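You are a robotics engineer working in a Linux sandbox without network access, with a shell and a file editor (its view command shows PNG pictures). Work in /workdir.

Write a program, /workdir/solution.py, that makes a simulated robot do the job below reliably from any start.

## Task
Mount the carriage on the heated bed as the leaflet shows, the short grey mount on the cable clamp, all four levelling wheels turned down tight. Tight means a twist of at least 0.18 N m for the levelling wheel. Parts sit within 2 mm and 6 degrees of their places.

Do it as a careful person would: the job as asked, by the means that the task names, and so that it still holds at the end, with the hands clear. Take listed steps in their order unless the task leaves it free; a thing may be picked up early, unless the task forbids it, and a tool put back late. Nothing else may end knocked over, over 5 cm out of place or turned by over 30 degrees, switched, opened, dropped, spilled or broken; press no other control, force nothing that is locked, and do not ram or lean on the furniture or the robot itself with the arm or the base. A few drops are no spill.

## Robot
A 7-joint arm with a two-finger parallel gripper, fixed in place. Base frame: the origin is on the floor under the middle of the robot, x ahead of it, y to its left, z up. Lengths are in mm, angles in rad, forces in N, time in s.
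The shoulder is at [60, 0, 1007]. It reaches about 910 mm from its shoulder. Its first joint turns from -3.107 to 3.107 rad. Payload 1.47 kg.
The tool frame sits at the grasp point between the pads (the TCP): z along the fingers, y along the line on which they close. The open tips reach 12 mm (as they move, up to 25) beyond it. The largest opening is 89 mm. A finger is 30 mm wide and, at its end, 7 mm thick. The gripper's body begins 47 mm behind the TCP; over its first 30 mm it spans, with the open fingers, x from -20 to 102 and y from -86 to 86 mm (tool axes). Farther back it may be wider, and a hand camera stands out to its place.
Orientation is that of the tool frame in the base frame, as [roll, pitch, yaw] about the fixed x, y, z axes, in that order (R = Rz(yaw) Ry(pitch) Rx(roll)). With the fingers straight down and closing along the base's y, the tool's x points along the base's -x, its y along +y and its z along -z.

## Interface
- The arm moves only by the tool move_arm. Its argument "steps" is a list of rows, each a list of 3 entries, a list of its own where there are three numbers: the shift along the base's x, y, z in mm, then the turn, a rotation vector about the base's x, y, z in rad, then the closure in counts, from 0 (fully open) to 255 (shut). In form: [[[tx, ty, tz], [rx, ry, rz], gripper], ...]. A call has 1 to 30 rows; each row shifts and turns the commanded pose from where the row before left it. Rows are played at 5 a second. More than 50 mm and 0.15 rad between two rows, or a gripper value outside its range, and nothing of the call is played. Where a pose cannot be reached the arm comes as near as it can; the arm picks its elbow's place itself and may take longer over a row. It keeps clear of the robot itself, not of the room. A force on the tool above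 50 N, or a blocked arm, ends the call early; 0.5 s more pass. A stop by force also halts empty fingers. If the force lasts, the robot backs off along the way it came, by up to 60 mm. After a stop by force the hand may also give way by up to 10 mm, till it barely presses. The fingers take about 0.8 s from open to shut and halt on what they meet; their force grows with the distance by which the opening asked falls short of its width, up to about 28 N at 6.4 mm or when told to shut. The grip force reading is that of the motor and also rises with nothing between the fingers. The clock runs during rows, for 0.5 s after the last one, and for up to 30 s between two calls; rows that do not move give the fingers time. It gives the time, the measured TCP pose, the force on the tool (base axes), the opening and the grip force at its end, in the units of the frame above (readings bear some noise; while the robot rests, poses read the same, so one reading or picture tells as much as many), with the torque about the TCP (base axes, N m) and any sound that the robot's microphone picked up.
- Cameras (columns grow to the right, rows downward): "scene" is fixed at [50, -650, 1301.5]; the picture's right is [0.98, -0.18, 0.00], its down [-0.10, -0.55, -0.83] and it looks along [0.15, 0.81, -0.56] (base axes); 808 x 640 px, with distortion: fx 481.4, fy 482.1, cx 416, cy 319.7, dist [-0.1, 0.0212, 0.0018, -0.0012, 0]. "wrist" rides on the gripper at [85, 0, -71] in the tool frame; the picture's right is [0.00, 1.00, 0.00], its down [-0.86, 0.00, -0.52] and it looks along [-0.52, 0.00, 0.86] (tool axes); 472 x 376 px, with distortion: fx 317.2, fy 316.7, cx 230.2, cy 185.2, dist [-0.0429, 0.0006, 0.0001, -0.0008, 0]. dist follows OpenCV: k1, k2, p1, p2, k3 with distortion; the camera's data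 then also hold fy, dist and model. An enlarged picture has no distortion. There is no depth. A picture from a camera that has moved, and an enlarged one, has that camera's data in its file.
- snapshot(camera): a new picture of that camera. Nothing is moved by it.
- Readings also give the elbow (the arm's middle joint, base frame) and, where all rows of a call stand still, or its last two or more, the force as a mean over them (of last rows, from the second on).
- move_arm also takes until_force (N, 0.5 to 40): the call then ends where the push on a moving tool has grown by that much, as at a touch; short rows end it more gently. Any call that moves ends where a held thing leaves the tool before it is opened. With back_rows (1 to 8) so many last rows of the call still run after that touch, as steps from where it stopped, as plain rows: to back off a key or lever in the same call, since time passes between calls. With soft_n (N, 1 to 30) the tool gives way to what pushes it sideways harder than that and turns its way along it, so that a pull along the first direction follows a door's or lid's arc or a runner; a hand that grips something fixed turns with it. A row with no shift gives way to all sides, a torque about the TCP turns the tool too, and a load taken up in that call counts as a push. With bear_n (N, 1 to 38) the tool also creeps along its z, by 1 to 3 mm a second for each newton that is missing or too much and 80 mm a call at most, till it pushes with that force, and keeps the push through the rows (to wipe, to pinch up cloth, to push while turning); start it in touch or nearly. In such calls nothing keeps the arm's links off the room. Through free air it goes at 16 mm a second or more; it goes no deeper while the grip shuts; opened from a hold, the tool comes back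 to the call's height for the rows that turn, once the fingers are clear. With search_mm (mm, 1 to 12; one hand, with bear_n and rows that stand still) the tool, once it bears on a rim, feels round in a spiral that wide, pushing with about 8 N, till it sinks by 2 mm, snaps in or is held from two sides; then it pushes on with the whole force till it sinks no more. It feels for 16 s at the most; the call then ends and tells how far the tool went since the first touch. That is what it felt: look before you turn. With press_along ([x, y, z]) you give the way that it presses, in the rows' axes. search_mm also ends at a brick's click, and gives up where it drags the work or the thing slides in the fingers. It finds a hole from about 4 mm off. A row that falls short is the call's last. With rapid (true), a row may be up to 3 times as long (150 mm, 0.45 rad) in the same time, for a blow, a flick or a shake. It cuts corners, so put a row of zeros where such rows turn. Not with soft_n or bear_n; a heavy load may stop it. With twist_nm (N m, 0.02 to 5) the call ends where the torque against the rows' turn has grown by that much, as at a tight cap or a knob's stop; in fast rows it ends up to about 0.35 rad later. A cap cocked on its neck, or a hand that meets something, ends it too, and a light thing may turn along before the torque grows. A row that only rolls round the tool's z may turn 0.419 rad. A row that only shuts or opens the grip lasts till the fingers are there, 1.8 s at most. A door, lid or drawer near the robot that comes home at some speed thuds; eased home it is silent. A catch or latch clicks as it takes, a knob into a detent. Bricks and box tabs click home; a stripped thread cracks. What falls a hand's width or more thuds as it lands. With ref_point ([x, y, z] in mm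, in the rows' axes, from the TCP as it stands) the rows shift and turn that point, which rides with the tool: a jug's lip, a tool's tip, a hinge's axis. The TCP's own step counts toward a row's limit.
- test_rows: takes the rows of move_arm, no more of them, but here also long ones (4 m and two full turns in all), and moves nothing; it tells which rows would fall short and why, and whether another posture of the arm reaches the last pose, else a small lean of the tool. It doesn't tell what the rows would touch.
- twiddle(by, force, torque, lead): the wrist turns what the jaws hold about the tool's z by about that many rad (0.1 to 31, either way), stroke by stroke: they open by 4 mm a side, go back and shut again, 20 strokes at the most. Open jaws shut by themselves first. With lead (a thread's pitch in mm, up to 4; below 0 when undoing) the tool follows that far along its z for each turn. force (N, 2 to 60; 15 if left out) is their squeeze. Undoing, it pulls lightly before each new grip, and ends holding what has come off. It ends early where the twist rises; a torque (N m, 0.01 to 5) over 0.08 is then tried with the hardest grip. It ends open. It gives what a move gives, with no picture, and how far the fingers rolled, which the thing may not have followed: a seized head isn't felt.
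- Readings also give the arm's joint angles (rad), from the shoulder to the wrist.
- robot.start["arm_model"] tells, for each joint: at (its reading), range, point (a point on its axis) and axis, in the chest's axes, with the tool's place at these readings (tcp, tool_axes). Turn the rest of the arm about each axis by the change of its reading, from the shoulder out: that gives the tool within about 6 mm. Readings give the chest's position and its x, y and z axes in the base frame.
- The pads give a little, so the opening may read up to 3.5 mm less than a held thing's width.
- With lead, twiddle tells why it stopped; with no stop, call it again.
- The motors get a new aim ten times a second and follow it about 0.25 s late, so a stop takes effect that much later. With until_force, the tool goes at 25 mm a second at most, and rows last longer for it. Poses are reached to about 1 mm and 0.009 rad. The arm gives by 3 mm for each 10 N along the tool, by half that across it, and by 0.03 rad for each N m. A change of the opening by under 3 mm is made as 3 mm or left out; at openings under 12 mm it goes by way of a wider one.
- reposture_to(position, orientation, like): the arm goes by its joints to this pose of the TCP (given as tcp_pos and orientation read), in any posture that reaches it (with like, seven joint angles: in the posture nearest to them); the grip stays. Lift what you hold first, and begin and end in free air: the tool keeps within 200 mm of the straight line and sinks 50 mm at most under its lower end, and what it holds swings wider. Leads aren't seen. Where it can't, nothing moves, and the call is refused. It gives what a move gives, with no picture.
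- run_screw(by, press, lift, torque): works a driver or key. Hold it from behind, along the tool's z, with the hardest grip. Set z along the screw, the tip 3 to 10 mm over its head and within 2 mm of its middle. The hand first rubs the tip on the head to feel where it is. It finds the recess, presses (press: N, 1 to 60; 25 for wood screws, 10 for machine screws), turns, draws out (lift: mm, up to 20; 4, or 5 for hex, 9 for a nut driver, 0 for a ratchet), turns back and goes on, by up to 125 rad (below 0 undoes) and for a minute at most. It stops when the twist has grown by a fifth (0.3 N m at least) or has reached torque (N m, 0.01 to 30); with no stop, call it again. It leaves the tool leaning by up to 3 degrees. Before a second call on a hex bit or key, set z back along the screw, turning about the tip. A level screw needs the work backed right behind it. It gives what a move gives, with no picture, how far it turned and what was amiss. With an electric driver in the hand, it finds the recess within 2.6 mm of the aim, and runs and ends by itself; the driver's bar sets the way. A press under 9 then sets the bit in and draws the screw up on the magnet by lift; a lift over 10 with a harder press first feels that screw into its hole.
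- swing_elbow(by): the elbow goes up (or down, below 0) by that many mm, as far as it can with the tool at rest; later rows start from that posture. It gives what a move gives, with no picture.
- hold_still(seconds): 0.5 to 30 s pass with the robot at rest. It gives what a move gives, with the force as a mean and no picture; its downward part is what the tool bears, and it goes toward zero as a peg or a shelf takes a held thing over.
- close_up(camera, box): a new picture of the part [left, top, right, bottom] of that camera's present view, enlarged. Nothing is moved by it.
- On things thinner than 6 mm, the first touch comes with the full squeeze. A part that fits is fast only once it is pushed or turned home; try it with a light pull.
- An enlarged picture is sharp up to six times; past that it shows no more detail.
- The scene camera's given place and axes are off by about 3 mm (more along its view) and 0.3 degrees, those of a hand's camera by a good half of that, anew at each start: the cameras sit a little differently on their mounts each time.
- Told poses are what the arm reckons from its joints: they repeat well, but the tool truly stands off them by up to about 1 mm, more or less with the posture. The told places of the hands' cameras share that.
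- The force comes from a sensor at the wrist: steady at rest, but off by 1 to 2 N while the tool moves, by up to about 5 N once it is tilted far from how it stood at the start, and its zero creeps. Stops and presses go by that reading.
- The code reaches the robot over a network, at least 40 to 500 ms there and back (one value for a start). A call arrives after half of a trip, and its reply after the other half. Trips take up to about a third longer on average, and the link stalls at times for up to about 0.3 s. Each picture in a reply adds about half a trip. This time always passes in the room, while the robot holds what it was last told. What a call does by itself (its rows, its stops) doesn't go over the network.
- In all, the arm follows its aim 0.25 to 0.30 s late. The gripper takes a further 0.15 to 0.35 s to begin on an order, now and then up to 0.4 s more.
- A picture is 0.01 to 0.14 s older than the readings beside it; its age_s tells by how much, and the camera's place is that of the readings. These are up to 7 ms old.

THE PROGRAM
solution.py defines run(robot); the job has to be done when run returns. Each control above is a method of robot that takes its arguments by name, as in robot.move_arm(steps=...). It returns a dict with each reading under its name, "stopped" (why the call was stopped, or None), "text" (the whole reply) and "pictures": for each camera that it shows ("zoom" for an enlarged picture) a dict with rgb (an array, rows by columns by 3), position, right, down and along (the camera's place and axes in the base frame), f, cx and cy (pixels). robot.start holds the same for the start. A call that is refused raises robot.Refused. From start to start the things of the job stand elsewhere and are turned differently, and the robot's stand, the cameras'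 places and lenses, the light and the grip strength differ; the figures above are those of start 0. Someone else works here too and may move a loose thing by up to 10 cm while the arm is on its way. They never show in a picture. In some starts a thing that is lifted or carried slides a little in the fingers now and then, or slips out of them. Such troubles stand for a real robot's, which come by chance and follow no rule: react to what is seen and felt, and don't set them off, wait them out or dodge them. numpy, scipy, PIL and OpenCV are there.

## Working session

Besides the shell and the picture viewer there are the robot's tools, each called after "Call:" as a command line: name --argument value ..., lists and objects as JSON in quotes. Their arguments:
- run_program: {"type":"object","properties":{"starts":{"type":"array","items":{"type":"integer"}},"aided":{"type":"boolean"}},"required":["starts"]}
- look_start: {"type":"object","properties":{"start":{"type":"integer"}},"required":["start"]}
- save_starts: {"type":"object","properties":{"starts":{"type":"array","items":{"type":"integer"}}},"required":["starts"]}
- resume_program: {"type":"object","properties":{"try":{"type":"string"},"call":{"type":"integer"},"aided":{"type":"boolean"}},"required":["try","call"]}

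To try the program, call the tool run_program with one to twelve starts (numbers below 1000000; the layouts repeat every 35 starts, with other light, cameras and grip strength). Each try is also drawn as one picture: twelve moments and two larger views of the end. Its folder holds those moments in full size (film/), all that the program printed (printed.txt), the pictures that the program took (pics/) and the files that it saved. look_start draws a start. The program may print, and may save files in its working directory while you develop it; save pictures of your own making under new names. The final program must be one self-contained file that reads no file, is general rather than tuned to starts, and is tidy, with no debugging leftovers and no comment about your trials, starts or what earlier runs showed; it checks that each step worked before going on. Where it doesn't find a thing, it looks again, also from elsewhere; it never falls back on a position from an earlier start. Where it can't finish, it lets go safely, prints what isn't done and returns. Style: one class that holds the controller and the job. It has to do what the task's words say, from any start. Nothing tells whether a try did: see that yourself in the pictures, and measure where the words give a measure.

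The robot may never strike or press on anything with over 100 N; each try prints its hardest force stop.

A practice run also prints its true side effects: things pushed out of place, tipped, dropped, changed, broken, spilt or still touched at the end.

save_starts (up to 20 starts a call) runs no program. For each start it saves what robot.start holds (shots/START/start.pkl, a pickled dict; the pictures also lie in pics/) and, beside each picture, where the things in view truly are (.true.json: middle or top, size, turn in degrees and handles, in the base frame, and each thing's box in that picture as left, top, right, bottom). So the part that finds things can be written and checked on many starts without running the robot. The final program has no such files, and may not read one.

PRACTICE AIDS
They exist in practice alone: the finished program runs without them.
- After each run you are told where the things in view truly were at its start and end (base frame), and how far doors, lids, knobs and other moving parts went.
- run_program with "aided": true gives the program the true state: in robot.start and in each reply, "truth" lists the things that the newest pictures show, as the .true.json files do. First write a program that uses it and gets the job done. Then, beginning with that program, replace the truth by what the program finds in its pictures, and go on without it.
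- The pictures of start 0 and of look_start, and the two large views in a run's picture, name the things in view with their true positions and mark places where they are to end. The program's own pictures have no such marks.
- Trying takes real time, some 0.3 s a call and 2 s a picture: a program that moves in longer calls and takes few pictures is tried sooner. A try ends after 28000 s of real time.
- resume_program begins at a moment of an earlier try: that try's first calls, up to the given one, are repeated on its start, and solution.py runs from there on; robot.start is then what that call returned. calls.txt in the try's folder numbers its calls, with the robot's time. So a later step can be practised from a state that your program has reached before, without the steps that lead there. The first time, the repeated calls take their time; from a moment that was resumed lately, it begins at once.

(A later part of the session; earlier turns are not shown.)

Call:
run_program --starts '[19,18]' --aided true

```text
start 19: the program ran to its end; ended at 1176 s after 621 calls; force stops 0; side effects: none; picture: runs/022_start19/film.png
truly, at the start (base frame, mm): cable clamp middle [418.0, 216.0, 746.0], turned 80.0 degrees; short bed mount middle [361.0, 464.0, 747.0], turned 171.0 degrees; tall bed mount middle [478.0, 233.0, 749.0], turned -26.0 degrees; tall bed mount middle [550.0, 456.0, 749.0], turned -32.0 degrees; tall bed mount middle [285.0, 373.0, 749.0], turned 169.0 degrees; bed carriage middle [733.0, 154.0, 751.0], turned -138.0 degrees; levelling wheel middle [464.0, 442.0, 746.0], turned 73.0 degrees; levelling wheel middle [407.0, 314.0, 746.0], turned 32.0 degrees; levelling wheel middle [611.0, 588.0, 746.0], turned -45.0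 degrees; levelling wheel middle [359.0, 373.0, 746.0], turned 58.0 degrees; heated bed middle [587.0, 304.0, 766.0], turned -45.0 degrees
truly, at the end (base frame, mm): cable clamp middle [593.0, 377.0, 760.0], turned -47.0 degrees; short bed mount middle [580.0, 391.0, 764.0], turned 156.0 degrees; tall bed mount middle [672.0, 290.0, 763.0], turned -27.0 degrees; tall bed mount middle [501.0, 317.0, 763.0], turned -43.0 degrees; tall bed mount middle [594.0, 217.0, 763.0], turned 133.0 degrees; bed carriage middle [587.0, 304.0, 783.0], turned 133.0 degrees; levelling wheel middle [501.0, 317.0, 781.0], turned 96.0 degrees; levelling wheel middle [594.0, 218.0, 781.0], turned -178.0 degrees; levelling wheel middle [580.0, 391.0, 781.0], turned 10.0 degrees; levelling wheel middle [673.0, 291.0, 781.0], turned -3.0 degrees; heated bed middle [587.0, 304.0, 766.0], turned -47.0 degrees
#490 screw [0.43 0.07 0.  ] 0.89
 948.8 #492 settled [ 0.19 -0.06 11.06]
 951.0 #493 lowered [-0.29  0.01  5.45] [0.0, -0.5, 0.8] True
 961.4 #496 thread 2.49 depth 3.34 [1.0, -1.2, 2.9] [0.07, -0.03, 0.03]
 967.4 #499 wheel [0.19 0.35 4.58] 0.0 0.86 [ 0.2   0.95  0.41  1.13 -0.36  1.13 -2.25]
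 980.0 #504 wheel [-0.67 -0.36  3.95] 0.0 0.85 [ 0.21  0.95  0.4   1.14 -0.36  1.12 -2.25]
 992.6 #509 wheel [0.25 0.5  3.32] 0.0 0.85 [ 0.21  0.94  0.39  1.15 -0.35  1.11 -2.25]
1006.6 #514 wheel [-0.43  0.54  2.57] 0.0 0.86 [ 0.2   0.95  0.41  1.15 -0.37  1.11 -2.24]
1019.3 #519 wheel [0.23 0.01 1.87] 0.0 0.85 [ 0.21  0.95  0.4   1.15 -0.36  1.11 -2.25]
1033.3 #525 wheel [-0.26  0.14  1.63] 0.0 0.89 [ 0.21  0.95  0.39  1.15 -0.35  1.11 -2.25]
1046.2 #530 wheel [0.1  0.22 0.93] 0.0 0.86 [ 0.2   0.95  0.41  1.14 -0.37  1.12 -2.24]
   # 532 move_arm ['stopped in row 13: the torque grew by the amount asked; the commanded pose is now the measured one']
1062.7 #539 not yet tight [0.11 0.21 0.24 0.2  0.17 0.1  0.18]
1068.7 #542 wheel [ 0.25 -1.61  0.28] 0.0 0.87 [ 0.2   0.95  0.41  1.14 -0.38  1.11 -2.29]
   # 545 move_arm ['stopped in row 2: the torque grew by the amount asked; the commanded pose is now the measured one']
1091.7 #557 TIGHT [0.11 0.21 0.24 0.2  0.17 0.1  0.18 0.17 0.18 0.22 0.18 0.17 0.15 0.04 0.29 0.21 0.14 0.07 0.28]
1095.1 #560 track [ 0.13 -0.37 -0.  ] -47.19 0.99
1095.1 #561 height levelling wheel [0.05 0.58 1.01] [-0.    0.    0.16] 0.92 0.75
The carriage is mounted and all four wheels are tight.
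1101.5 #564 wheel [-0.04 -0.31  0.25] 0.0 0.87 [ 0.31  0.86  0.49  1.33 -0.42  1.05 -2.19]
CHECK [(0, (10.0, [-47.0], 781.0)), (0.31, (10.0, [-47.0], 781.0))]
1114.7 #573 wheel [0.1  0.2  0.24] 0.0 0.88 [ 0.12  0.53  0.55  1.92 -0.38  0.81 -2.18]
CHECK [(0, (96.0, [-47.0], 781.0)), (0.21, (96.0, [-47.0], 781.0))]
1127.8 #582 wheel [0.32 0.05 0.59] 0.0 0.87 [-0.02  0.6   0.47  1.77 -0.35  0.85 -2.25]
CHECK [(0, (-178.0, [-47.0], 781.0)), (0.19, (-178.0, [-47.0], 781.0)), (0.14, (-178.0, [-47.0], 781.0)), (0.16, (-178.0, [-47.0], 781.0)), (0.1, (-178.0, [-47.0], 781.0)), (0.16, (-178.0, [-47.0], 781.0)), (0.09, (-178.0, [-47.0], 781.0)), (0.1, (-178.0, [-47.0], 781.0)), (0.03, (-178.0, [-47.0], 781.0)), (0.05, (-178.0, [-47.0], 781.0)), (0.1, (-178.0, [-47.0], 781.0)), (0.22, (-178.0, [-47.0], 781.0))]
1161.8 #612 wheel [-0.06  0.    0.25] 0.0 0.87 [ 0.19  0.96  0.43  1.13 -0.39  1.13 -2.23]
CHECK [(0, (-2.0, [-47.0], 781.0)), (0.26, (-2.0, [-47.0], 781.0))]

start 18: the program ran to its end; ended at 899 s after 583 calls; force stops 0; side effects: none; picture: runs/022_start18/film.png
truly, at the start (base frame, mm): cable clamp middle [444.0, 177.0, 746.0], turned 25.0 degrees; short bed mount middle [307.0, 351.0, 747.0], turned -4.0 degrees; tall bed mount middle [388.0, 327.0, 749.0], turned 95.0 degrees; tall bed mount middle [449.0, 524.0, 749.0], turned -138.0 degrees; tall bed mount middle [678.0, 367.0, 749.0], turned -114.0 degrees; bed carriage middle [710.0, 115.0, 751.0], turned -52.0 degrees; levelling wheel middle [565.0, 443.0, 746.0], turned 59.0 degrees; levelling wheel middle [343.0, 436.0, 746.0], turned 46.0 degrees; levelling wheel middle [334.0, 289.0, 746.0], turned -127.0 degrees; levelling wheel middle [477.0, 426.0, 746.0], turned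 -93.0 degrees; stepper driver middle [146.0, 623.0, 757.0], turned -45.0 degrees; memory stick middle [185.0, 658.0, 763.0], turned -45.0 degrees; heated bed middle [552.0, 269.0, 766.0], turned -45.0 degrees; relay middle [158.0, 684.0, 760.0], turned -45.0 degrees
truly, at the end (base frame, mm): cable clamp middle [558.0, 341.0, 760.0], turned -47.0 degrees; short bed mount middle [545.0, 355.0, 764.0], turned -22.0 degrees; tall bed mount middle [558.0, 182.0, 763.0], turned 69.0 degrees; tall bed mount middle [637.0, 255.0, 763.0], turned -169.0 degrees; tall bed mount middle [466.0, 282.0, 763.0], turned -72.0 degrees; bed carriage middle [552.0, 269.0, 783.0], turned -47.0 degrees; levelling wheel middle [466.0, 282.0, 781.0], turned -79.0 degrees; levelling wheel middle [545.0, 355.0, 781.0], turned 64.0 degrees; levelling wheel middle [558.0, 182.0, 781.0], turned 33.0 degrees; levelling wheel middle [637.0, 256.0, 781.0], turned 96.0 degrees; heated bed middle [552.0, 269.0, 766.0], turned -47.0 degrees
 [-0.3   0.22  4.58] 0.0 0.85 [ 0.02  0.81  0.55  1.45 -0.46  1.02 -2.16]
 729.5 #445 wheel [0.16 0.5  4.27] 0.0 0.85 [ 0.01  0.8   0.55  1.46 -0.47  1.01 -2.15]
 744.8 #452 wheel [-0.17 -0.33  3.45] 0.0 0.85 [ 0.01  0.81  0.56  1.45 -0.47  1.02 -2.15]
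 760.0 #459 wheel [0.   0.31 2.73] 0.0 0.84 [ 0.01  0.81  0.56  1.46 -0.47  1.01 -2.15]
 774.0 #464 wheel [-0.1  -0.09  2.12] 0.0 0.85 [ 0.01  0.81  0.56  1.45 -0.48  1.01 -2.15]
 787.6 #471 wheel [0.29 0.46 1.67] 0.0 0.83 [ 0.01  0.81  0.56  1.47 -0.48  1.   -2.14]
 799.1 #476 wheel [-0.32 -0.49  1.02] 0.0 0.85 [ 0.01  0.82  0.57  1.45 -0.48  1.02 -2.15]
   # 478 move_arm ['stopped in row 12: the torque grew by the amount asked; the commanded pose is now the measured one']
 809.0 #482 TIGHT [0.17 0.22 0.29 0.35]
 812.0 #485 track [ 0.13 -1.19 -0.  ] -47.35 0.97
 812.0 #486 height levelling wheel [ 0.61 -0.04  1.03] [-0.   -0.    0.33] 0.83 1.0
The carriage is mounted and all four wheels are tight.
 818.6 #489 wheel [-0.46  0.45  0.45] 0.0 0.88 [ 0.12  0.74  0.64  1.63 -0.51  0.95 -2.12]
CHECK [(0, (64.0, [-47.0], 781.0)), (0.19, (64.0, [-47.0], 781.0)), (0.19, (64.0, [-47.0], 781.0)), (0.17, (64.0, [-47.0], 781.0)), (0.07, (64.0, [-47.0], 781.0)), (0.07, (64.0, [-47.0], 781.0)), (0.14, (64.0, [-47.0], 781.0)), (0.18, (64.0, [-47.0], 781.0)), (0.26, (64.0, [-47.0], 781.0))]
 839.1 #513 wheel [-0.01  0.14  0.59] 0.0 0.88 [-0.08  0.43  0.72  2.12 -0.42  0.74 -2.14]
CHECK [(0, (-67.0, [-47.0], 781.0)), (0.1, (-68.0, [-47.0], 781.0)), (0.07, (-68.0, [-47.0], 781.0)), (0.14, (-68.0, [-47.0], 781.0)), (0.15, (-68.0, [-47.0], 781.0)), (0.1, (-69.0, [-47.0], 781.0)), (0.12, (-69.0, [-47.0], 781.0)), (0.14, (-70.0, [-47.0], 781.0)), (0.18, (-71.0, [-47.0], 781.0)), (0.17, (-72.0, [-47.0], 781.0)), (0.09, (-74.0, [-47.0], 781.0)), (0.12, (-75.0, [-47.0], 781.0)), (0.13, (-76.0, [-47.0], 781.0)), (0.11, (-77.0, [-47.0], 781.0)), (0.23, (-79.0, [-47.0], 781.0))]
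 867.3 #549 wheel [0.43 0.2  0.79] 0.0 0.84 [-0.2   0.5   0.59  1.97 -0.39  0.79 -2.14]
CHECK [(0, (33.0, [-47.0], 781.0)), (0.16, (33.0, [-47.0], 781.0)), (0.22, (33.0, [-47.0], 781.0))]
 878.2 #560 wheel [0.07 0.01 0.66] 0.0 0.85 [ 0.01  0.81  0.56  1.45 -0.47  1.01 -2.18]
CHECK [(0, (98.0, [-47.0], 781.0)), (0.15, (98.0, [-47.0], 781.0)), (0.13, (97.0, [-47.0], 781.0)), (0.15, (97.0, [-47.0], 781.0)), (0.15, (97.0, [-47.0], 781.0)), (0.09, (97.0, [-47.0], 781.0)), (0.09, (97.0, [-47.0], 781.0)), (0.15, (97.0, [-47.0], 781.0)), (0.22, (97.0, [-47.0], 781.0))]
```

```bash
cd /workdir && wc -l src/*.py && cat my/build.sh
```

```text
  497 src/a_vision.py
  243 src/b_find.py
  887 src/c_job.py
   33 src/dev.py
   55 src/drop.py
   23 src/test.py
 1738 total
cd /workdir; cat src/a_vision.py src/b_find.py src/c_job.py "$@" > solution.py; python3 -m py_compile solution.py
```

```bash
cd /workdir && cat src/a_vision.py
```

```text
"""Assembles the printer bed of the leaflet: cable clamp, mounts, carriage, levelling wheels.

Lengths are in mm and angles in rad. Poses are 4 x 4 matrices in the robot's base frame.
Things are found by colour and then measured by fitting the edges of their shapes to the
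pictures of the hand's camera, which is calibrated on the bed at the outset.
"""
from types import SimpleNamespace

import cv2
import numpy as np
from scipy.ndimage import maximum_filter1d
from scipy.spatial.transform import Rotation

inv = np.linalg.inv


# ---------------------------------------------------------------- poses

def frame(place=(0, 0, 0), turn=(0, 0, 0)):
    pose = np.eye(4)
    pose[:3, :3] = Rotation.from_rotvec(turn).as_matrix()
    pose[:3, 3] = place
    return pose


def level(place, yaw=0.0):
    return frame(place, (0, 0, yaw))


def hand(place, yaw):
    """Tool pose with the fingers straight down; at yaw 0 the camera looks along +x."""
    return level(place, yaw) @ np.diag([-1.0, 1.0, -1.0, 1.0])


def leaning(pose, lean):
    """A tool pose with the fingers swung toward the camera's side."""
    return pose @ frame(turn=(0, lean, 0))


def upright(pose):
    return hand(pose[:3, 3], yaw_of(pose))


def lifted(pose, height):
    return frame((0, 0, height)) @ pose


def turned(pose, centre, angle):
    """A pose turned clockwise about an upright axis."""
    return frame(centre) @ level((0, 0, 0), -angle) @ frame(-centre) @ pose


def carry(pose, points):
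    return np.asarray(points, float) @ pose[:3, :3].T + pose[:3, 3]


def yaw_of(pose):
    return np.arctan2(-pose[0, 1], pose[1, 1])


def lean_of(pose):
    return np.arccos(np.clip(pose[2, 2], -1, 1))


def lies_flat(pose):
    """Whether a pose is turned from the upright by just a whole number of quarters."""
    return np.abs(pose[2, :3]).max() > 0.99999 or abs(pose[2, 2]) < 0.004


def turn_between(start, end):
    return Rotation.from_matrix(end[:3, :3] @ start[:3, :3].T).as_rotvec()


def wrap(angle):
    return (angle + np.pi) % (2 * np.pi) - np.pi


def length(vectors):
    return np.linalg.norm(vectors, axis=-1)


def circle(count):
    angles = np.arange(count) * 2 * np.pi / count
    return np.c_[np.cos(angles), np.sin(angles), np.zeros(count)]


# ---------------------------------------------------------------- shapes

def box(x, y, z, colour):
    low, high = np.array([x, y, z], float).T
    return SimpleNamespace(centre=(low + high) / 2, half=(high - low) / 2, round=False, colour=colour)


def can(x, y, radius, z, colour):
    solid = box((x - radius, x + radius), (y - radius, y + radius), z, colour)
    solid.round = True
    return solid


def rim(solid, side, inset=0.0):
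    """Corners of a solid's top (side 1) or bottom (side -1)."""
    plan = circle(32) if solid.round else np.array([[1, 1, 0], [-1, 1, 0], [-1, -1, 0], [1, -1, 0]])
    return solid.centre + (plan + (0, 0, side)) * (solid.half - inset)


def corners(solid):
    return np.vstack([rim(solid, 1), rim(solid, -1)])


def loop(points):
    return list(zip(points, np.roll(points, -1, axis=0)))


def ring(x, y, z, radius):
    return loop((x, y, z) + radius * circle(20))


def lines_of(solids, bevel=0.5):
    """The edges of solids; a bevelled rim has two."""
    lines = []
    for solid in solids:
        for side in (-1, 1):
            lines += loop(rim(solid, side, (bevel, bevel, 0))) + loop(rim(solid, side, (0, 0, bevel)))
        if not solid.round:
            lines += zip(rim(solid, 1), rim(solid, -1))
    return lines


def dots_on(lines, spacing):
    """Points along straight lines, and the direction of the line at each."""
    points, ways = [np.zeros((0, 3))], [np.zeros((0, 3))]
    for start, end in lines:
        span = length(end - start)
        count = max(1, int(span / spacing))
        points.append(start + np.outer((np.arange(count) + 0.5) / count, end - start))
        ways.append(np.tile((end - start) / span, (count, 1)))
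    return np.vstack(points), np.vstack(ways)


def shape(name, solids, lines=(), spacing=1.5, smooth=(), **more):
    """A thing's solids and edges; the smooth solids also show their flanks as edges."""
    points, ways = dots_on(lines, spacing)
    hull = np.vstack([corners(solid) for solid in solids])
    return SimpleNamespace(name=name, solids=solids, points=points, ways=ways, spacing=spacing, smooth=smooth,
                           hull=hull, middle=(hull.min(0) + hull.max(0)) / 2, **more)


def part(name, solids, lines, colour, holds, rests, holes=((0, 0, 0),), phases=(0.0,), **more):
    """A loose part, with its origin on its underside.

    Each hold is a place for the finger tips, the hand's yaw and the width between the fingers; the
    first serves for mounting. The part may come to rest turned by any of rests. Phases are the
    turns about its axis that look different.
    """
    turns = np.arange(0, 2 * np.pi, 0.1) if len(holes) == 1 else (0, np.pi)
    holds = [(np.array(place, float), yaw + turn, width) for place, yaw, width in holds for turn in turns]
    return shape(name, solids, lines, colour=colour, holds=holds, width=holds[0][2], rests=rests,
                 holes=np.array(holes, float), phases=phases, round=len(holes) == 1, **more)


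SCREWS = np.array([[-68.0, 54, 0], [-68, -54, 0], [68, -54, 0], [68, 54, 0]])
SCREW_TOP = 29.0
PITCH = 0.8
BENCH_BELOW_BED = 14.0
PLATE = 81.5
BOARD = 97.5
CABLE_MARK = np.array([[-76.0, 43, 0], [-76, 65, 0], [-21, 65, 0], [-21, 43, 0]])
LEAFLET_WIDTH, LEAFLET_HEIGHT, LEAFLET_LEAN = 420.0, 270.0, 0.42


def bed_shape():
    """The bed in its holder; the origin is the middle of its top, and y points to the leaflet."""
    plate = box((-PLATE, PLATE), (-PLATE, PLATE), (-4, 0), "black")
    solids = [plate, box((-BOARD, BOARD), (-BOARD, BOARD), (-BENCH_BELOW_BED, -4), "wood")]
    for side in (-1, 1):
        across = sorted((83.5 * side, 94.5 * side))
        solids += [box((-25, 25), across, (-4, 2), "grey"), box(across, (-25, 25), (-4, 2), "grey")]
    solids += [can(x, y, 2.5, (0, SCREW_TOP - 1), "grey") for x, y, _ in SCREWS] + [can(-34, 54, 2.5, (0, 7), "grey")]
    return shape("heated bed", solids, loop(rim(plate, 1)), 2.5)


def screw_shape():
    solids = [can(0, 0, 2.5, (SCREW_TOP - 8, SCREW_TOP - 1), "grey")]
    return shape("screw", solids, ring(0, 0, SCREW_TOP, 1.5) + loop(rim(solids[0], 1)), 0.6, solids)


def clamp_shape():
    solids = [box((-9, 22), (-9, 9), (0, 3), "green"), box((22, 46), (-9, 9), (0, 13), "green")]
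    lines = lines_of(solids) + ring(0, 0, 3, 3.1) + ring(34, 0, 13, 3) + ring(0, 0, 0, 3.1) + ring(34, 0, 0, 3)
    lines += [(np.array([x, -9, 13.3]), np.array([x, 9, 13.3])) for x in (24.5, 27.5, 40.5, 43.5)]
    return part("cable clamp", solids, lines, "green", [((31, 0, 3), 0, 18.0), ((34, 0, 5), np.pi / 2, 24.0)],
                rests=[(quarter * np.pi / 2, 0, 0) for quarter in range(4)], holes=[(0, 0, 0), (34, 0, 0)])


def mount_shape(name, height, colour):
    solids = [can(0, 0, 8, (0, height), colour)]
    lines = lines_of(solids) + ring(0, 0, height, 3.5) + ring(0, 0, 0, 3.5)
    return part(name, solids, lines, colour, [((0, 0, 4), 0, 16.0)], smooth=solids,
                rests=[(0, lean, 0) for lean in (0, np.pi / 2)])


def carriage_shape():
    solids = [box((-44, 44), (-44, 44), (0, 3), "grey"), box((-6, 6), (-17, 17), (3, 21), "black")]
    for side in (-1, 1):
        solids += [box((-78, 78), sorted((44 * side, 64 * side)), (0, 3), "grey"),
                   box(sorted((17 * side, 41 * side)), (-24, 24), (3, 23), "blue")]
    lines = lines_of(solids[2:]) + loop(rim(solids[0], 1))
    for x, y, _ in SCREWS:
        lines += ring(x, y, 3, 3.2)
    holds = [((0, 0, 6), np.pi / 2, 82.0), ((-27, 0, 6), 0, 48.0), ((27, 0, 6), 0, 48.0)]
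    return part("carriage", solids, lines, "blue", holds, rests=[(0, 0, 0)], holes=SCREWS, spacing=3.0)


def wheel_shape():
    solids = [can(0, 0, 17.2, (3.4, 12.6), "red"), can(0, 0, 7, (0, 3.4), "red")]
    teeth = circle(80) * np.tile([18.9, 18.9, 17.3, 17.3], 20)[:, None]
    lines = loop(teeth * 0.985 + (0, 0, 12.8)) + loop(teeth * 0.99 + (0, 0, 3.6))
    lines += ring(0, 0, 0.2, 7) + ring(0, 0, 3.4, 7)
    lines += 3 * (ring(0, 0, 13, 3.3) + ring(0, 0, 0, 3.0))  # the bore counts thrice: it tells which side is up
    return part("levelling wheel", solids, lines, "red", [((0, 0, 3), 0, 38.0)], phases=np.arange(4) * np.pi / 40,
                rests=[(0, lean, 0) for lean in (0, np.pi / 2, np.pi)])


def finger_reach(opening):
    """How far the finger tips stand beyond the TCP."""
    return np.interp(opening, [0, 19, 33, 47, 68, 82, 89], [24.4, 25.3, 24.7, 23.4, 20.0, 15.5, 12.0])


def finger_shape(opening):
    tip, inner = finger_reach(opening), opening / 2 - 0.5
    solids = []
    for side in (-1, 1):
        for near, far, start, end in ((inner, inner + 8.5, 60, -0.5), (inner, inner + 16, 60, 16),
                                      (inner + 2, inner + 26, 60, 33), (inner + 8, 90, 100, 45)):
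            solids.append(box((-17, 17), sorted((near * side, far * side)), (tip - start, tip - end), "black"))
    return shape("fingers", solids)


BED = bed_shape()
SCREW = screw_shape()
CLAMP = clamp_shape()
SHORT_MOUNT = mount_shape("short mount", 15.0, "grey")
TALL_MOUNT = mount_shape("tall mount", 18.0, "orange")
CARRIAGE = carriage_shape()
WHEEL = wheel_shape()


def flipped(thing, pose):
    return pose @ frame(2 * thing.middle, (np.pi, 0, 0))


def surface_under(things, points, floor):
    """The height of the upright (shape, pose) pairs, or of the floor, at some places."""
    heights = np.full(len(points), floor)
    for thing, pose in things:
        local = carry(inv(pose), points)
        for solid in thing.solids:
            offsets = np.abs(local - solid.centre)[:, :2] / (solid.half[:2] + 1)
            inside = (length(offsets) if solid.round else offsets.max(1)) < 1
            heights[inside] = np.maximum(heights[inside], pose[2, 3] + solid.centre[2] + solid.half[2])
    return heights


def hidden(thing, pose, points, eye):
    """Which points does the thing hide from the eye?"""
    back = inv(pose)
    points = carry(back, points)
    rays = carry(back, eye) - points + 1e-9
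    hit = np.zeros(len(points), bool)
    for solid in thing.solids:
        half, start = solid.half - 0.15, points - solid.centre
        walls = np.stack([(-half - start) / rays, (half - start) / rays])
        near, far = walls.min(0).max(1), walls.max(0).min(1)
        if solid.round:
            a, b = (rays[:, :2] ** 2).sum(1), (rays * start)[:, :2].sum(1)
            root = np.sqrt(np.maximum(b * b - a * ((start[:, :2] ** 2).sum(1) - half[0] ** 2), 0))
            near, far = np.maximum(near, (-b - root) / a), np.minimum(far, (-b + root) / a)
        hit |= far > np.maximum(near, 0)
    return hit


def outline(thing, pose, eye):
    """Points and directions of a thing's edges, with the flanks of its round solids."""
    flanks = []
    for solid in thing.smooth:
        x, y, _ = carry(inv(pose), eye) - solid.centre
        spread = np.arccos(min(1.0, solid.half[0] / max(np.hypot(x, y), 1e-6)))
        for angle in np.arctan2(y, x) + np.array([-spread, spread]):
            flanks.append([solid.centre + solid.half * (np.cos(angle), np.sin(angle), end) for end in (-1, 1)])
    points, ways = dots_on(flanks, thing.spacing)
    return carry(pose, np.vstack([thing.points, points])), np.vstack([thing.ways, ways]) @ pose[:3, :3].T


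# ---------------------------------------------------------------- pictures

# log(red / green) and log(green / blue), counted from those of the bench's wood
HUES = [("wood", 0.0, 0.0), ("wood", 0.12, 0.08), ("wood", 0.05, 0.45), ("grey", -0.10, -0.23),
        ("green", -0.65, 0.30), ("blue", -0.60, -0.70), ("orange", 0.48, 0.14), ("orange", 0.85, 0.25),
        ("red", 1.05, -0.14), ("red", 0.60, -0.20)]


def view_of(picture, screens=()):
    """A picture without distortion; screens are the (shape, pose) pairs that may hide things in it."""
    eye = np.eye(4)
    axes = np.c_[picture["right"], picture["down"], picture["along"]]
    eye[:3, :3], eye[:3, 3] = Rotation.from_matrix(axes).as_matrix(), picture["position"]
    f, cx, cy = picture["f"], picture["cx"], picture["cy"]
    rgb = np.ascontiguousarray(picture["rgb"][..., :3])
    if picture.get("dist") is not None:
        lens = np.array([[f, 0, cx], [0, picture.get("fy", f), cy], [0, 0, 1]])
        rgb = cv2.undistort(rgb, lens, np.array(picture["dist"], float), None,
                            np.array([[f, 0, cx], [0, f, cy], [0, 0, 1]]))
    return SimpleNamespace(rgb=rgb.astype(np.float32), eye=eye, f=f, centre=np.array([cx, cy]),
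                           size=np.array(rgb.shape[1::-1]), screens=list(screens))


def project(view, points):
    local = carry(inv(view.eye), points)
    return view.centre + view.f * local[..., :2] / np.maximum(local[..., 2:], 1.0)


def on_plane(view, pixels, height):
    flat = (np.asarray(pixels, float) - view.centre) / view.f
    rays = np.concatenate([flat, np.ones_like(flat[..., :1])], -1) @ view.eye[:3, :3].T
    return view.eye[:3, 3] + rays * (height - view.eye[2, 3]) / np.minimum(rays[..., 2:], -1e-3)


def in_view(view, points, border=2):
    pixels = project(view, points)
    return np.all((pixels > border) & (pixels < view.size - 1 - border), -1)


def sample(image, pixels):
    pixels = np.clip(pixels, -1e4, 1e4).astype(np.float32)
    return cv2.remap(image, pixels[..., 0], pixels[..., 1], cv2.INTER_LINEAR)


def silhouette(view, things, shades=None, grow=0.0):
    """What the (shape, pose) pairs cover in a picture, or only their solids of some colours."""
    mask = np.zeros(view.size[::-1], np.uint8)
    for thing, pose in things:
        for solid in thing.solids:
            if shades is None or solid.colour in shades:
                points = solid.centre + (corners(solid) - solid.centre) * (1 + grow / solid.half)
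                pixels = np.clip(project(view, carry(pose, points)), -8000, 8000)
                cv2.fillConvexPoly(mask, cv2.convexHull(np.int32(pixels * 8)), 1, shift=3)
    return mask > 0


def tones(rgb):
    """Two hues and the brightness of each pixel, as logarithms."""
    logs = np.log(rgb + 8)
    return np.stack([logs[..., 0] - logs[..., 1], logs[..., 1] - logs[..., 2], logs.mean(-1)], -1)


def wood_tone(rgb):
    """The tones of the wood in a picture of the bench."""
    tone = tones(cv2.GaussianBlur(rgb, (0, 0), 1.5)).reshape(-1, 3)
    warm = (np.abs(tone[:, 0] - 0.07) < 0.2) & (np.abs(tone[:, 1] - 0.27) < 0.17) & (tone[:, 2] > 4.3)
    return np.median(tone[warm], 0) if warm.sum() > 500 else np.array([0.07, 0.25, 5.0])


def colours(rgb, wood):
    """A mask for each colour name."""
    tone = tones(cv2.GaussianBlur(rgb, (0, 0), 1.0)) - wood
    nearest = np.argmin([(tone[..., 0] - a) ** 2 + (tone[..., 1] - b) ** 2 for _, a, b in HUES], 0)
    masks = {name: np.isin(nearest, [i for i, hue in enumerate(HUES) if hue[0] == name]) for name, _, _ in HUES}
    masks["bright"] = tone[..., 2]
    return masks


def opened(mask, size):
    size = max(1, int(size)) | 1
    disc = cv2.getStructuringElement(cv2.MORPH_ELLIPSE, (size, size))
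    return cv2.morphologyEx(mask.astype(np.uint8), cv2.MORPH_OPEN, disc) > 0


def grown(mask, size):
    return cv2.distanceTransform((~mask).astype(np.uint8), cv2.DIST_L2, 3) <= size


def blobs(mask, least=10):
    """The connected parts of a mask, each with its holes filled."""
    for contour in cv2.findContours(mask.astype(np.uint8), cv2.RETR_EXTERNAL, cv2.CHAIN_APPROX_NONE)[0]:
        if cv2.contourArea(contour) >= least:
            yield cv2.drawContours(np.zeros(mask.shape, np.uint8), [contour], -1, 1, -1) > 0


def middle_of(mask):
    moments = cv2.moments(mask.astype(np.uint8), True)
    return np.array([moments["m10"], moments["m01"]]) / max(moments["m00"], 1)


# ---------------------------------------------------------------- edge fitting

def match_edges(view, thing, pose, span):
    """Seeks each visible edge point of a thing in the picture, up to span mm to either side.

    Gives the points, the directions of the search, the gaps to the edges found and their weights.
    """
    eye = view.eye[:3, 3]
    points, ways = outline(thing, pose, eye)
    across = np.cross(points - eye, ways)
    seen = in_view(view, points, 4) & (length(across) > 0.3 * length(points - eye))
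    for screen, place in [(thing, pose)] + view.screens:
        seen[seen] = ~hidden(screen, place, points[seen], eye)
    points, ways, across = points[seen], ways[seen], across[seen] / length(across[seen])[:, None]
    if len(points) < 8:
        return points, across, np.zeros(len(points)), np.zeros(len(points))
    pixel = np.median(length(points - eye)) / view.f
    span = max(span, 2.5 * pixel)
    offsets = np.linspace(-span, span, 25)
    blur = max(0.8, span / 12 / pixel)
    smooth = cv2.GaussianBlur(view.rgb, (0, 0), blur)
    probes = points[:, None] + offsets[:, None] * across[:, None]
    profile = np.mean([sample(smooth, project(view, probes + shift * thing.spacing * ways[:, None]))
                       for shift in (-0.3, 0, 0.3)], 0)
    slope = np.gradient(profile, axis=1) * pixel / (span / 12) * np.hypot(blur, 1.2)
    grey = slope.mean(-1, keepdims=True)
    strength = length(slope - 0.6 * grey) / (np.median(profile, axis=(1, 2))[:, None] + 40)
    strength *= in_view(view, probes, 1)
    if thing is BED:
        strength *= grey[..., 0] > 0
    left, here, right = strength[:, :-2], strength[:, 1:-1], strength[:, 2:]
    merit = here * (here >= left) * (here >= right) * np.exp(-(offsets[1:-1] / (0.7 * span)) ** 2)
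    rows, best = np.arange(len(points)), merit.argmax(1)
    left, here, right = left[rows, best], here[rows, best], right[rows, best]
    fine = np.clip(0.5 * (right - left) / np.maximum(2 * here - left - right, 1e-9), -0.5, 0.5)
    weights = np.clip((here - 0.008) / 0.025, 0, 1) * (merit[rows, best] > 0)
    return points, across, offsets[best + 1] + fine * span / 12, weights


def robust_step(jacobian, gaps, weights, drift, spread, scale):
    """A Gauss-Newton step that discounts stray edges and is drawn back by the prior."""
    step = np.zeros(len(spread))
    for width in (3 * scale, 1.5 * scale, scale, scale):
        weight = weights / (1 + ((gaps - jacobian @ step) / width) ** 2) / (4 * scale) ** 2
        normal = jacobian.T @ (jacobian * weight[:, None]) + np.diag(spread ** -2.0)
        step = np.linalg.solve(normal, jacobian.T @ (weight * gaps) - drift / spread ** 2)
    return step


def fit(view, thing, pose, spread, spans=(3, 2, 1.2, 0.7, 0.7), axes=np.eye(3)):
    """Refines a pose; spread is how far it may shift along and turn about the given axes.

    Gives the pose and the share of its edges that the picture bears out.
    """
    spread, drift = np.array(spread, float), np.zeros(6)
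    for span in spans:
        points, across, gaps, weights = match_edges(view, thing, pose, span)
        middle = carry(pose, thing.middle)
        jacobian = np.c_[across @ axes, np.cross(points - middle, across) @ axes]
        step = robust_step(jacobian, gaps, weights, drift, spread, span / 5)
        drift += step
        pose = frame(middle + axes @ step[:3], axes @ step[3:]) @ frame(-middle) @ pose
    if len(gaps) < 8:
        return pose, 0.0
    near = max(0.3, 0.8 * length(middle - view.eye[:3, 3]) / view.f)
    return pose, float(np.mean(weights * np.exp(-((gaps - jacobian @ step) / near) ** 2 / 2)))


def best_fit(view, thing, poses, spread, **options):
    return max((fit(view, thing, pose, spread, **options) for pose in poses), key=lambda found: found[1])


def phases_of(thing, pose):
    return [pose @ level((0, 0, 0), phase) for phase in thing.phases]


def sift(view, thing, poses):
    """Fits many rough poses freely, dropping the poorer ones as the fits get finer; gives the last few."""
    spread = (8, 8, 8, 0.25, 0.25, 0.25)
    for spans, keep in (((6, 4, 3, 2, 1.5), 8), ((3, 2, 1.2, 0.8), 4), ((2, 1.2, 0.7, 0.7), 4)):
        found = sorted((fit(view, thing, pose, spread, spans) for pose in poses), key=lambda entry: -entry[1])[:keep]
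        poses = [phase for pose, _ in found for phase in phases_of(thing, pose)]
    return found


def calibrate(views, bed):
    """Fits the bed's pose and the error of the camera's mount to views from several sides."""
    told, mount, drift = [view.eye for view in views], np.eye(4), np.zeros(12)
    spread = np.array([30, 30, 30, 1e-3, 1e-3, 0.2, 2, 2, 2, 0.004, 0.004, 0.004])
    for span in (5, 4, 2.5, 1.5, 1.5, 1.5):
        rows = []
        for view in views:
            points, across, gaps, weights = match_edges(view, BED, bed, span)
            axes = view.eye[:3, :3]
            rows.append(np.c_[across, np.cross(points - bed[:3, 3], across), -across @ axes,
                              -np.cross(points - view.eye[:3, 3], across) @ axes, gaps, weights])
        rows = np.vstack(rows)
        step = robust_step(rows[:, :12], rows[:, 12], rows[:, 13], drift, spread, span / 3)
        drift += step
        bed = level(bed[:3, 3] + step[:3], yaw_of(bed) + step[5])
        mount = mount @ frame(step[6:9], step[9:])
        for view, eye in zip(views, told):
            view.eye = eye @ mount
    return bed, mount
```

```bash
cd /workdir && cat src/b_find.py
```

```text
# ---------------------------------------------------------------- finding things

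def plan_view(view, centre, half, step):
    """The picture laid flat on a level plane: colours, a mask of what is seen, and the points."""
    ticks = np.arange(-half, half, step)
    points = carry(centre, np.stack([*np.meshgrid(ticks, ticks), np.zeros((len(ticks),) * 2)], -1))
    pixels = project(view, points)
    clear = ~silhouette(view, view.screens, grow=2) & (view.rgb.max(-1) > 0)
    return sample(view.rgb, pixels), sample(clear.astype(np.float32), pixels) > 0.99, points


def spot_beds(view, height):
    """Poses of the dark squares on wood that could be the bed, the likeliest first."""
    step = 3.0
    rgb, seen, points = plan_view(view, level((0, 0, height)), 1100, step)
    masks = colours(rgb, wood_tone(rgb[::2, ::2]))
    found = []
    for blob in blobs(opened(masks["grey"] & (masks["bright"] < -0.3) & seen, 3), 1000):
        core = opened(blob, 60 / step)
        around = grown(core, 40 / step) & ~grown(core, 10 / step) & seen
        if core.sum() < 900 or around.sum() < 100:
            continue
        _, sides, angle = cv2.minAreaRect(np.argwhere(core)[:, ::-1].astype(np.float32))
        scale = np.mean(sides) * step / (2 * PLATE)
        merit = masks["wood"][around].mean() * min(sides) / max(sides) * core.sum() / np.prod(sides)
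        if merit > 0.35 and 0.65 < scale < 1.5:
            eye = view.eye[:3, 3]
            middle = points[core].mean(0)
            found.append((merit - abs(np.log(scale)), level(middle, np.radians(angle)),
                          level(eye + (middle - eye) / scale, np.radians(angle))))
    return [entry[1:] for entry in sorted(found, key=lambda entry: -entry[0])]


def turn_by_mark(view, bed):
    """Turns the bed's pose so that the printed cable box lies at its first screw; None without one."""
    points, ways = dots_on(loop(CABLE_MARK), 2.0)
    offsets = np.array([-3, -1, 0, 1, 3])[:, None] * np.cross(ways, (0, 0, 1))[:, None]
    poses = [bed @ level((0, 0, 0), quarter * np.pi / 2) for quarter in range(4)]
    marks = []
    for pose in poses:
        grey = sample(view.rgb, project(view, carry(pose, points[:, None] + offsets))).mean(-1)
        marks.append(np.mean(grey[:, 1:4].max(1) > 1.15 * grey[:, [0, 4]].max(1)))
    return poses[np.argmax(marks)] if max(marks) > 0.45 else None


def part_mask(view, thing, wood):
    """The pixels that have a part's colour and do not belong to something already known."""
    masks = colours(view.rgb, wood)
    shades = ("red", "orange") if thing.colour in ("red", "orange") else (thing.colour,)
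    mask = np.any([masks[shade] for shade in shades], 0) & (view.rgb.max(-1) > 20)
    if thing.colour == "grey":
        mask &= masks["bright"] > np.where(silhouette(view, view.screens, ["black"], 1.5), -0.42, -1.3)
    return mask & ~silhouette(view, view.screens, shades, 1.5) & ~silhouette(view, view.screens[:1], grow=1.5)


def spot_parts(view, thing, wood, bench):
    """Patches of a part's colour and roughly its size, as (place, mask, misfit in size) triples."""
    mm = view.f / (view.eye[2, 3] - bench)
    mask = opened(part_mask(view, thing, wood), (4 if thing.colour == "grey" else 1.5) * mm)
    found = []
    for group in blobs(grown(mask, {"blue": 19, "green": 3}.get(thing.colour, 0) * mm)):
        patch = group & mask if thing is CARRIAGE else group & ~grown(~group, 3 * mm * (thing is CLAMP))
        place = on_plane(view, middle_of(patch), bench + thing.middle[2])
        expected = silhouette(view, [(thing, level(place - thing.middle))], [thing.colour]).sum()
        if patch.any() and 0.35 * expected < patch.sum() < (2.4 if thing is WHEEL else 5) * expected:
            found.append((place, patch, abs(np.log(patch.sum() / expected))))
    return found


def overlay(drawn, patch):
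    """The shift in pixels that best lays a silhouette on a patch, and how well they then agree."""
    halo = grown(drawn, 3) & ~drawn
    left, top, width, height = cv2.boundingRect((drawn | halo).astype(np.uint8))
    stamp = (drawn / drawn.sum() - 0.8 * halo / max(halo.sum(), 1))[top:top + height, left:left + width]
    x, y, across, down = cv2.boundingRect(patch.astype(np.uint8))
    field = np.pad(patch[y:y + down, x:x + across], ((height, height), (width, width)))
    _, score, _, corner = cv2.minMaxLoc(cv2.matchTemplate(field.astype(np.float32), stamp.astype(np.float32), cv2.TM_CCORR))
    return np.array([x - width - left, y - height - top]) + corner, score


def laid_on(view, thing, patch, pose, floor):
    """Stands a part, turned as in a pose, on a floor where it best covers a patch; gives the score and the pose."""
    pose = lifted(pose, floor - carry(pose, thing.hull)[:, 2].min())
    middle, target = carry(pose, thing.middle), middle_of(patch)
    drawn = silhouette(view, [(thing, frame(on_plane(view, target, middle[2]) - middle) @ pose)], [thing.colour])
    shift, score = overlay(drawn, patch) if drawn.any() else (0.0, 0.0)
    return score, frame(on_plane(view, target + shift, middle[2]) - middle) @ pose


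def resting_poses(view, thing, patch, floor):
    """For each way in which a part may lie flat on a floor, the (score, pose) pairs that best explain a patch."""
    found = []
    for rest in thing.rests:
        yaws = [0.0] if thing.round and abs(np.sin(length(rest))) < 0.01 else np.arange(40) * np.pi / 20
        trials = [laid_on(view, thing, patch, level((0, 0, 0), yaw) @ frame(turn=rest), floor) for yaw in yaws]
        scores = np.array([score for score, _ in trials])
        peaks = np.flatnonzero(scores == maximum_filter1d(scores, 5, mode="wrap"))
        found += [trials[peak] for peak in peaks[np.argsort(-scores[peaks])][:4]]
    return found


def propped_poses(view, thing, patch, poses, floors):
    """The tilted kin of some poses that best explain a patch."""
    trials = [max((laid_on(view, thing, patch, frame(turn=lean * way) @ pose, floor) for floor in floors),
                  key=lambda trial: trial[0])
              for pose in poses for lean in (0.22, 0.5, 0.8) for way in circle(10)]
    return [pose for _, pose in sorted(trials, key=lambda trial: -trial[0])[:32]]


def colour_share(view, thing, pose, wood):
    """How much of a part at this pose has the part's colour in the picture."""
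    drawn = silhouette(view, [(thing, pose)], [thing.colour]) & ~silhouette(view, view.screens[:1])
    masks = colours(view.rgb, wood)
    right = masks["red"] | masks["orange"] if thing.colour in ("red", "orange") else masks[thing.colour]
    return (right & drawn).sum() / max(drawn.sum(), 1)


def paper_in(masks):
    return masks["grey"] & (masks["bright"] > -0.25)


def spot_leaflet(views, bed, wood):
    """The foot of the leaflet behind the bed, as a pose (x along it, y into it) and half its length."""
    step, feet = 2.0, []
    for view in views:
        bare = SimpleNamespace(**{**vars(view), "screens": view.screens[:1]})
        rgb, seen, points = plan_view(bare, lifted(bed, -BENCH_BELOW_BED), 500, step)
        masks = colours(rgb, wood)
        paper = opened(paper_in(masks) & seen, 5)
        for blob in blobs(grown(paper, 3), 4000):
            front = blob.argmax(0)
            for column in np.flatnonzero(blob.any(0) & (front > 300)):
                before = (slice(front[column] - 5, front[column]), column)
                if (masks["wood"][before] & seen[before]).all():
                    feet.append(points[front[column] + 3, column])
    if len(feet) < 50:
        return None
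    feet = carry(inv(bed), feet)
    votes = []
    for turn in np.arange(-0.7, 0.7, 0.015):
        depth = feet @ (-np.sin(turn), np.cos(turn), 0)
        counts, limits = np.histogram(depth, np.arange(0, 700, 3))
        counts = np.convolve(counts, (1, 1, 1), "same")
        votes.append((counts.max(), turn, limits[counts.argmax()] + 1.5))
    _, turn, depth = max(votes)
    line = bed @ level((0, 0, -BENCH_BELOW_BED), turn) @ frame((0, depth, 0))
    along = np.arange(-700, 700, step)
    strip, sheet = carry(line, np.outer(along, (1, 0, 0)) + (0, 9, 15)), np.zeros(len(along))
    for view in views:
        masks = colours(view.rgb, wood)
        signs = (1.0 * paper_in(masks) - masks["wood"]) * ~silhouette(view, view.screens[:1], grow=2)
        sheet += sample(signs, project(view, strip)[None])[0]
    agreement = np.convolve(np.clip(sheet, -1, 1), np.ones(int(LEAFLET_WIDTH / step)), "same")
    middles = along[agreement > agreement.max() - 3]
    return line @ frame((middles.mean(), 0, 0)), (LEAFLET_WIDTH + np.ptp(middles)) / 2


# ---------------------------------------------------------------- grips

LEANS = (0.0, 0.12, 0.24, 0.36, 0.48, 0.6, 0.75, 0.9)
RIGHTING_LEAN = 1.0
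CAMERA_HOUSING = box((17, 108), (-32, 32), (-110, -45), "black")


def hand_points(opening):
    """Points round the fingers, the hand's body and its camera, in the tool frame."""
    finger = opening / 2 + 9
    return np.array([(x, side * y, z) for side in (-1, 1) for x, y, z in (
        (-15, finger, 22), (15, finger, 22), (-20, finger + 12, -5), (20, finger + 12, -5), (-20, 86, -47), (20, 86, -47),
        (-45, 60, -90), (45, 60, -90), (108, 28, -47), (120, 28, -80), (-60, 50, -160), (60, 50, -160))], float)


def grip_at(place, yaw, width, lean=0.0):
    """The tool pose with the finger tips at a place; leaning fingers grip toward their lower corner."""
    aside = min(16 * lean, 13.0)
    rise = (15 - aside) * np.sin(lean) - min(3 * lean, 1.2)
    return leaning(hand(place + (0, 0, rise), yaw), lean) @ frame((aside, 0, -finger_reach(width)))


def grip_of(goal, width, lean, cost):
    """A tool pose, the width between the fingers, the lean at which to set the part down, and a cost.

    Only a grip that costs nothing serves for mounting.
    """
    return SimpleNamespace(goal=goal, width=width, lean=lean, cost=cost, blocked=False)


def holding_grips(thing, pose, lean):
    """The grips on a part that stands upright, or nearly so."""
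    return [grip_of(pose @ grip_at(place, yaw, width, lean), width, lean, 30.0 * (width != thing.width))
            for place, yaw, width in thing.holds]


def righting_grips(thing, pose):
    """Grips that take a fallen part near a corner of the pads, so that leaning the hand raises its top."""
    top, lean = pose[:3, 2], lean_of(pose)
    if not thing.round:
        across = np.cross(pose[:3, 0], (0, 0, 1))
        top = across * np.copysign(1, across @ top)
    turns = [0.0]
    if lean > 2.9 or thing.smooth and lean > 1.4:
        turns = np.arange(0, 2 * np.pi, 0.2) if thing is WHEEL else [0.0, np.pi]
    width = thing.width if thing.round else np.ptp(thing.hull[:, 0])
    side = 9.0 if thing is WHEEL and lean > 2.3 else -7.0
    middle = carry(pose, thing.middle)
    height = middle[2] - carry(pose, thing.hull)[:, 2].min()
    needed = np.clip(lean - RIGHTING_LEAN - 0.12, 0, 0.45 if thing is WHEEL else 0.15)
    grips = []
    for tilt in (0.0, 0.15, 0.3, 0.45):
        depth = min(8.0, (height - 1.2 - (15 - side) * np.sin(tilt)) / np.cos(tilt))
        release, cost = min(RIGHTING_LEAN, lean - tilt), 1 + 40 * abs(tilt - needed)
        grips += [grip_of(leaning(hand(middle, np.arctan2(-top[1], -top[0]) + turn), -tilt)
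                          @ frame((-side, 0, depth - finger_reach(width))), width, release, cost) for turn in turns]
    return grips


def plain_grips(thing, pose):
    """Grips across a part, however it lies, which serve to bring it to a better place."""
    points, yaws = carry(pose, thing.points), np.arange(0, 2 * np.pi, 0.1)
    middle = carry(pose, thing.middle)
    tips = np.r_[middle[:2], max(points[:, 2].min() + 2, middle[2] - 8)]
    widths = np.ptp(points[:, :2] @ [-np.sin(yaws), np.cos(yaws)], axis=0)
    steady = (-widths > maximum_filter1d(-widths, 7, mode="wrap") - 0.5) & (widths < 60)
    return [grip_of(grip_at(tips, yaw, width, lean), width, lean, 12 + 10 * lean)
            for yaw, width in zip(yaws[steady], widths[steady]) for lean in (0.0, 0.2, 0.4, 0.6)]


def makeshift_grips(grips):
    """Grips shifted toward the edge or the tip of the fingers, for a part in a narrow place."""
    return [grip_of(grip.goal @ frame((aside, 0, -back)), grip.width, grip.lean, grip.cost + 10 + 0.3 * abs(aside) + back)
            for grip in grips for aside in (0, -9, 9) for back in (0, 4)]


def room(goal, opening, obstacles):
    """How far the hand keeps from the obstacles and, if the fingers reach below it, from the floor."""
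    floor, points = obstacles
    fingers, local = finger_shape(opening), carry(inv(goal), points)
    gaps = [(np.abs(local - solid.centre) - solid.half).max(1).min(initial=20.0)
            for solid in fingers.solids + [CAMERA_HOUSING]]
    lowest = carry(goal, fingers.hull)[:, 2].min() - floor
    return min(gaps + [lowest if lowest < 0 else 20.0])
```

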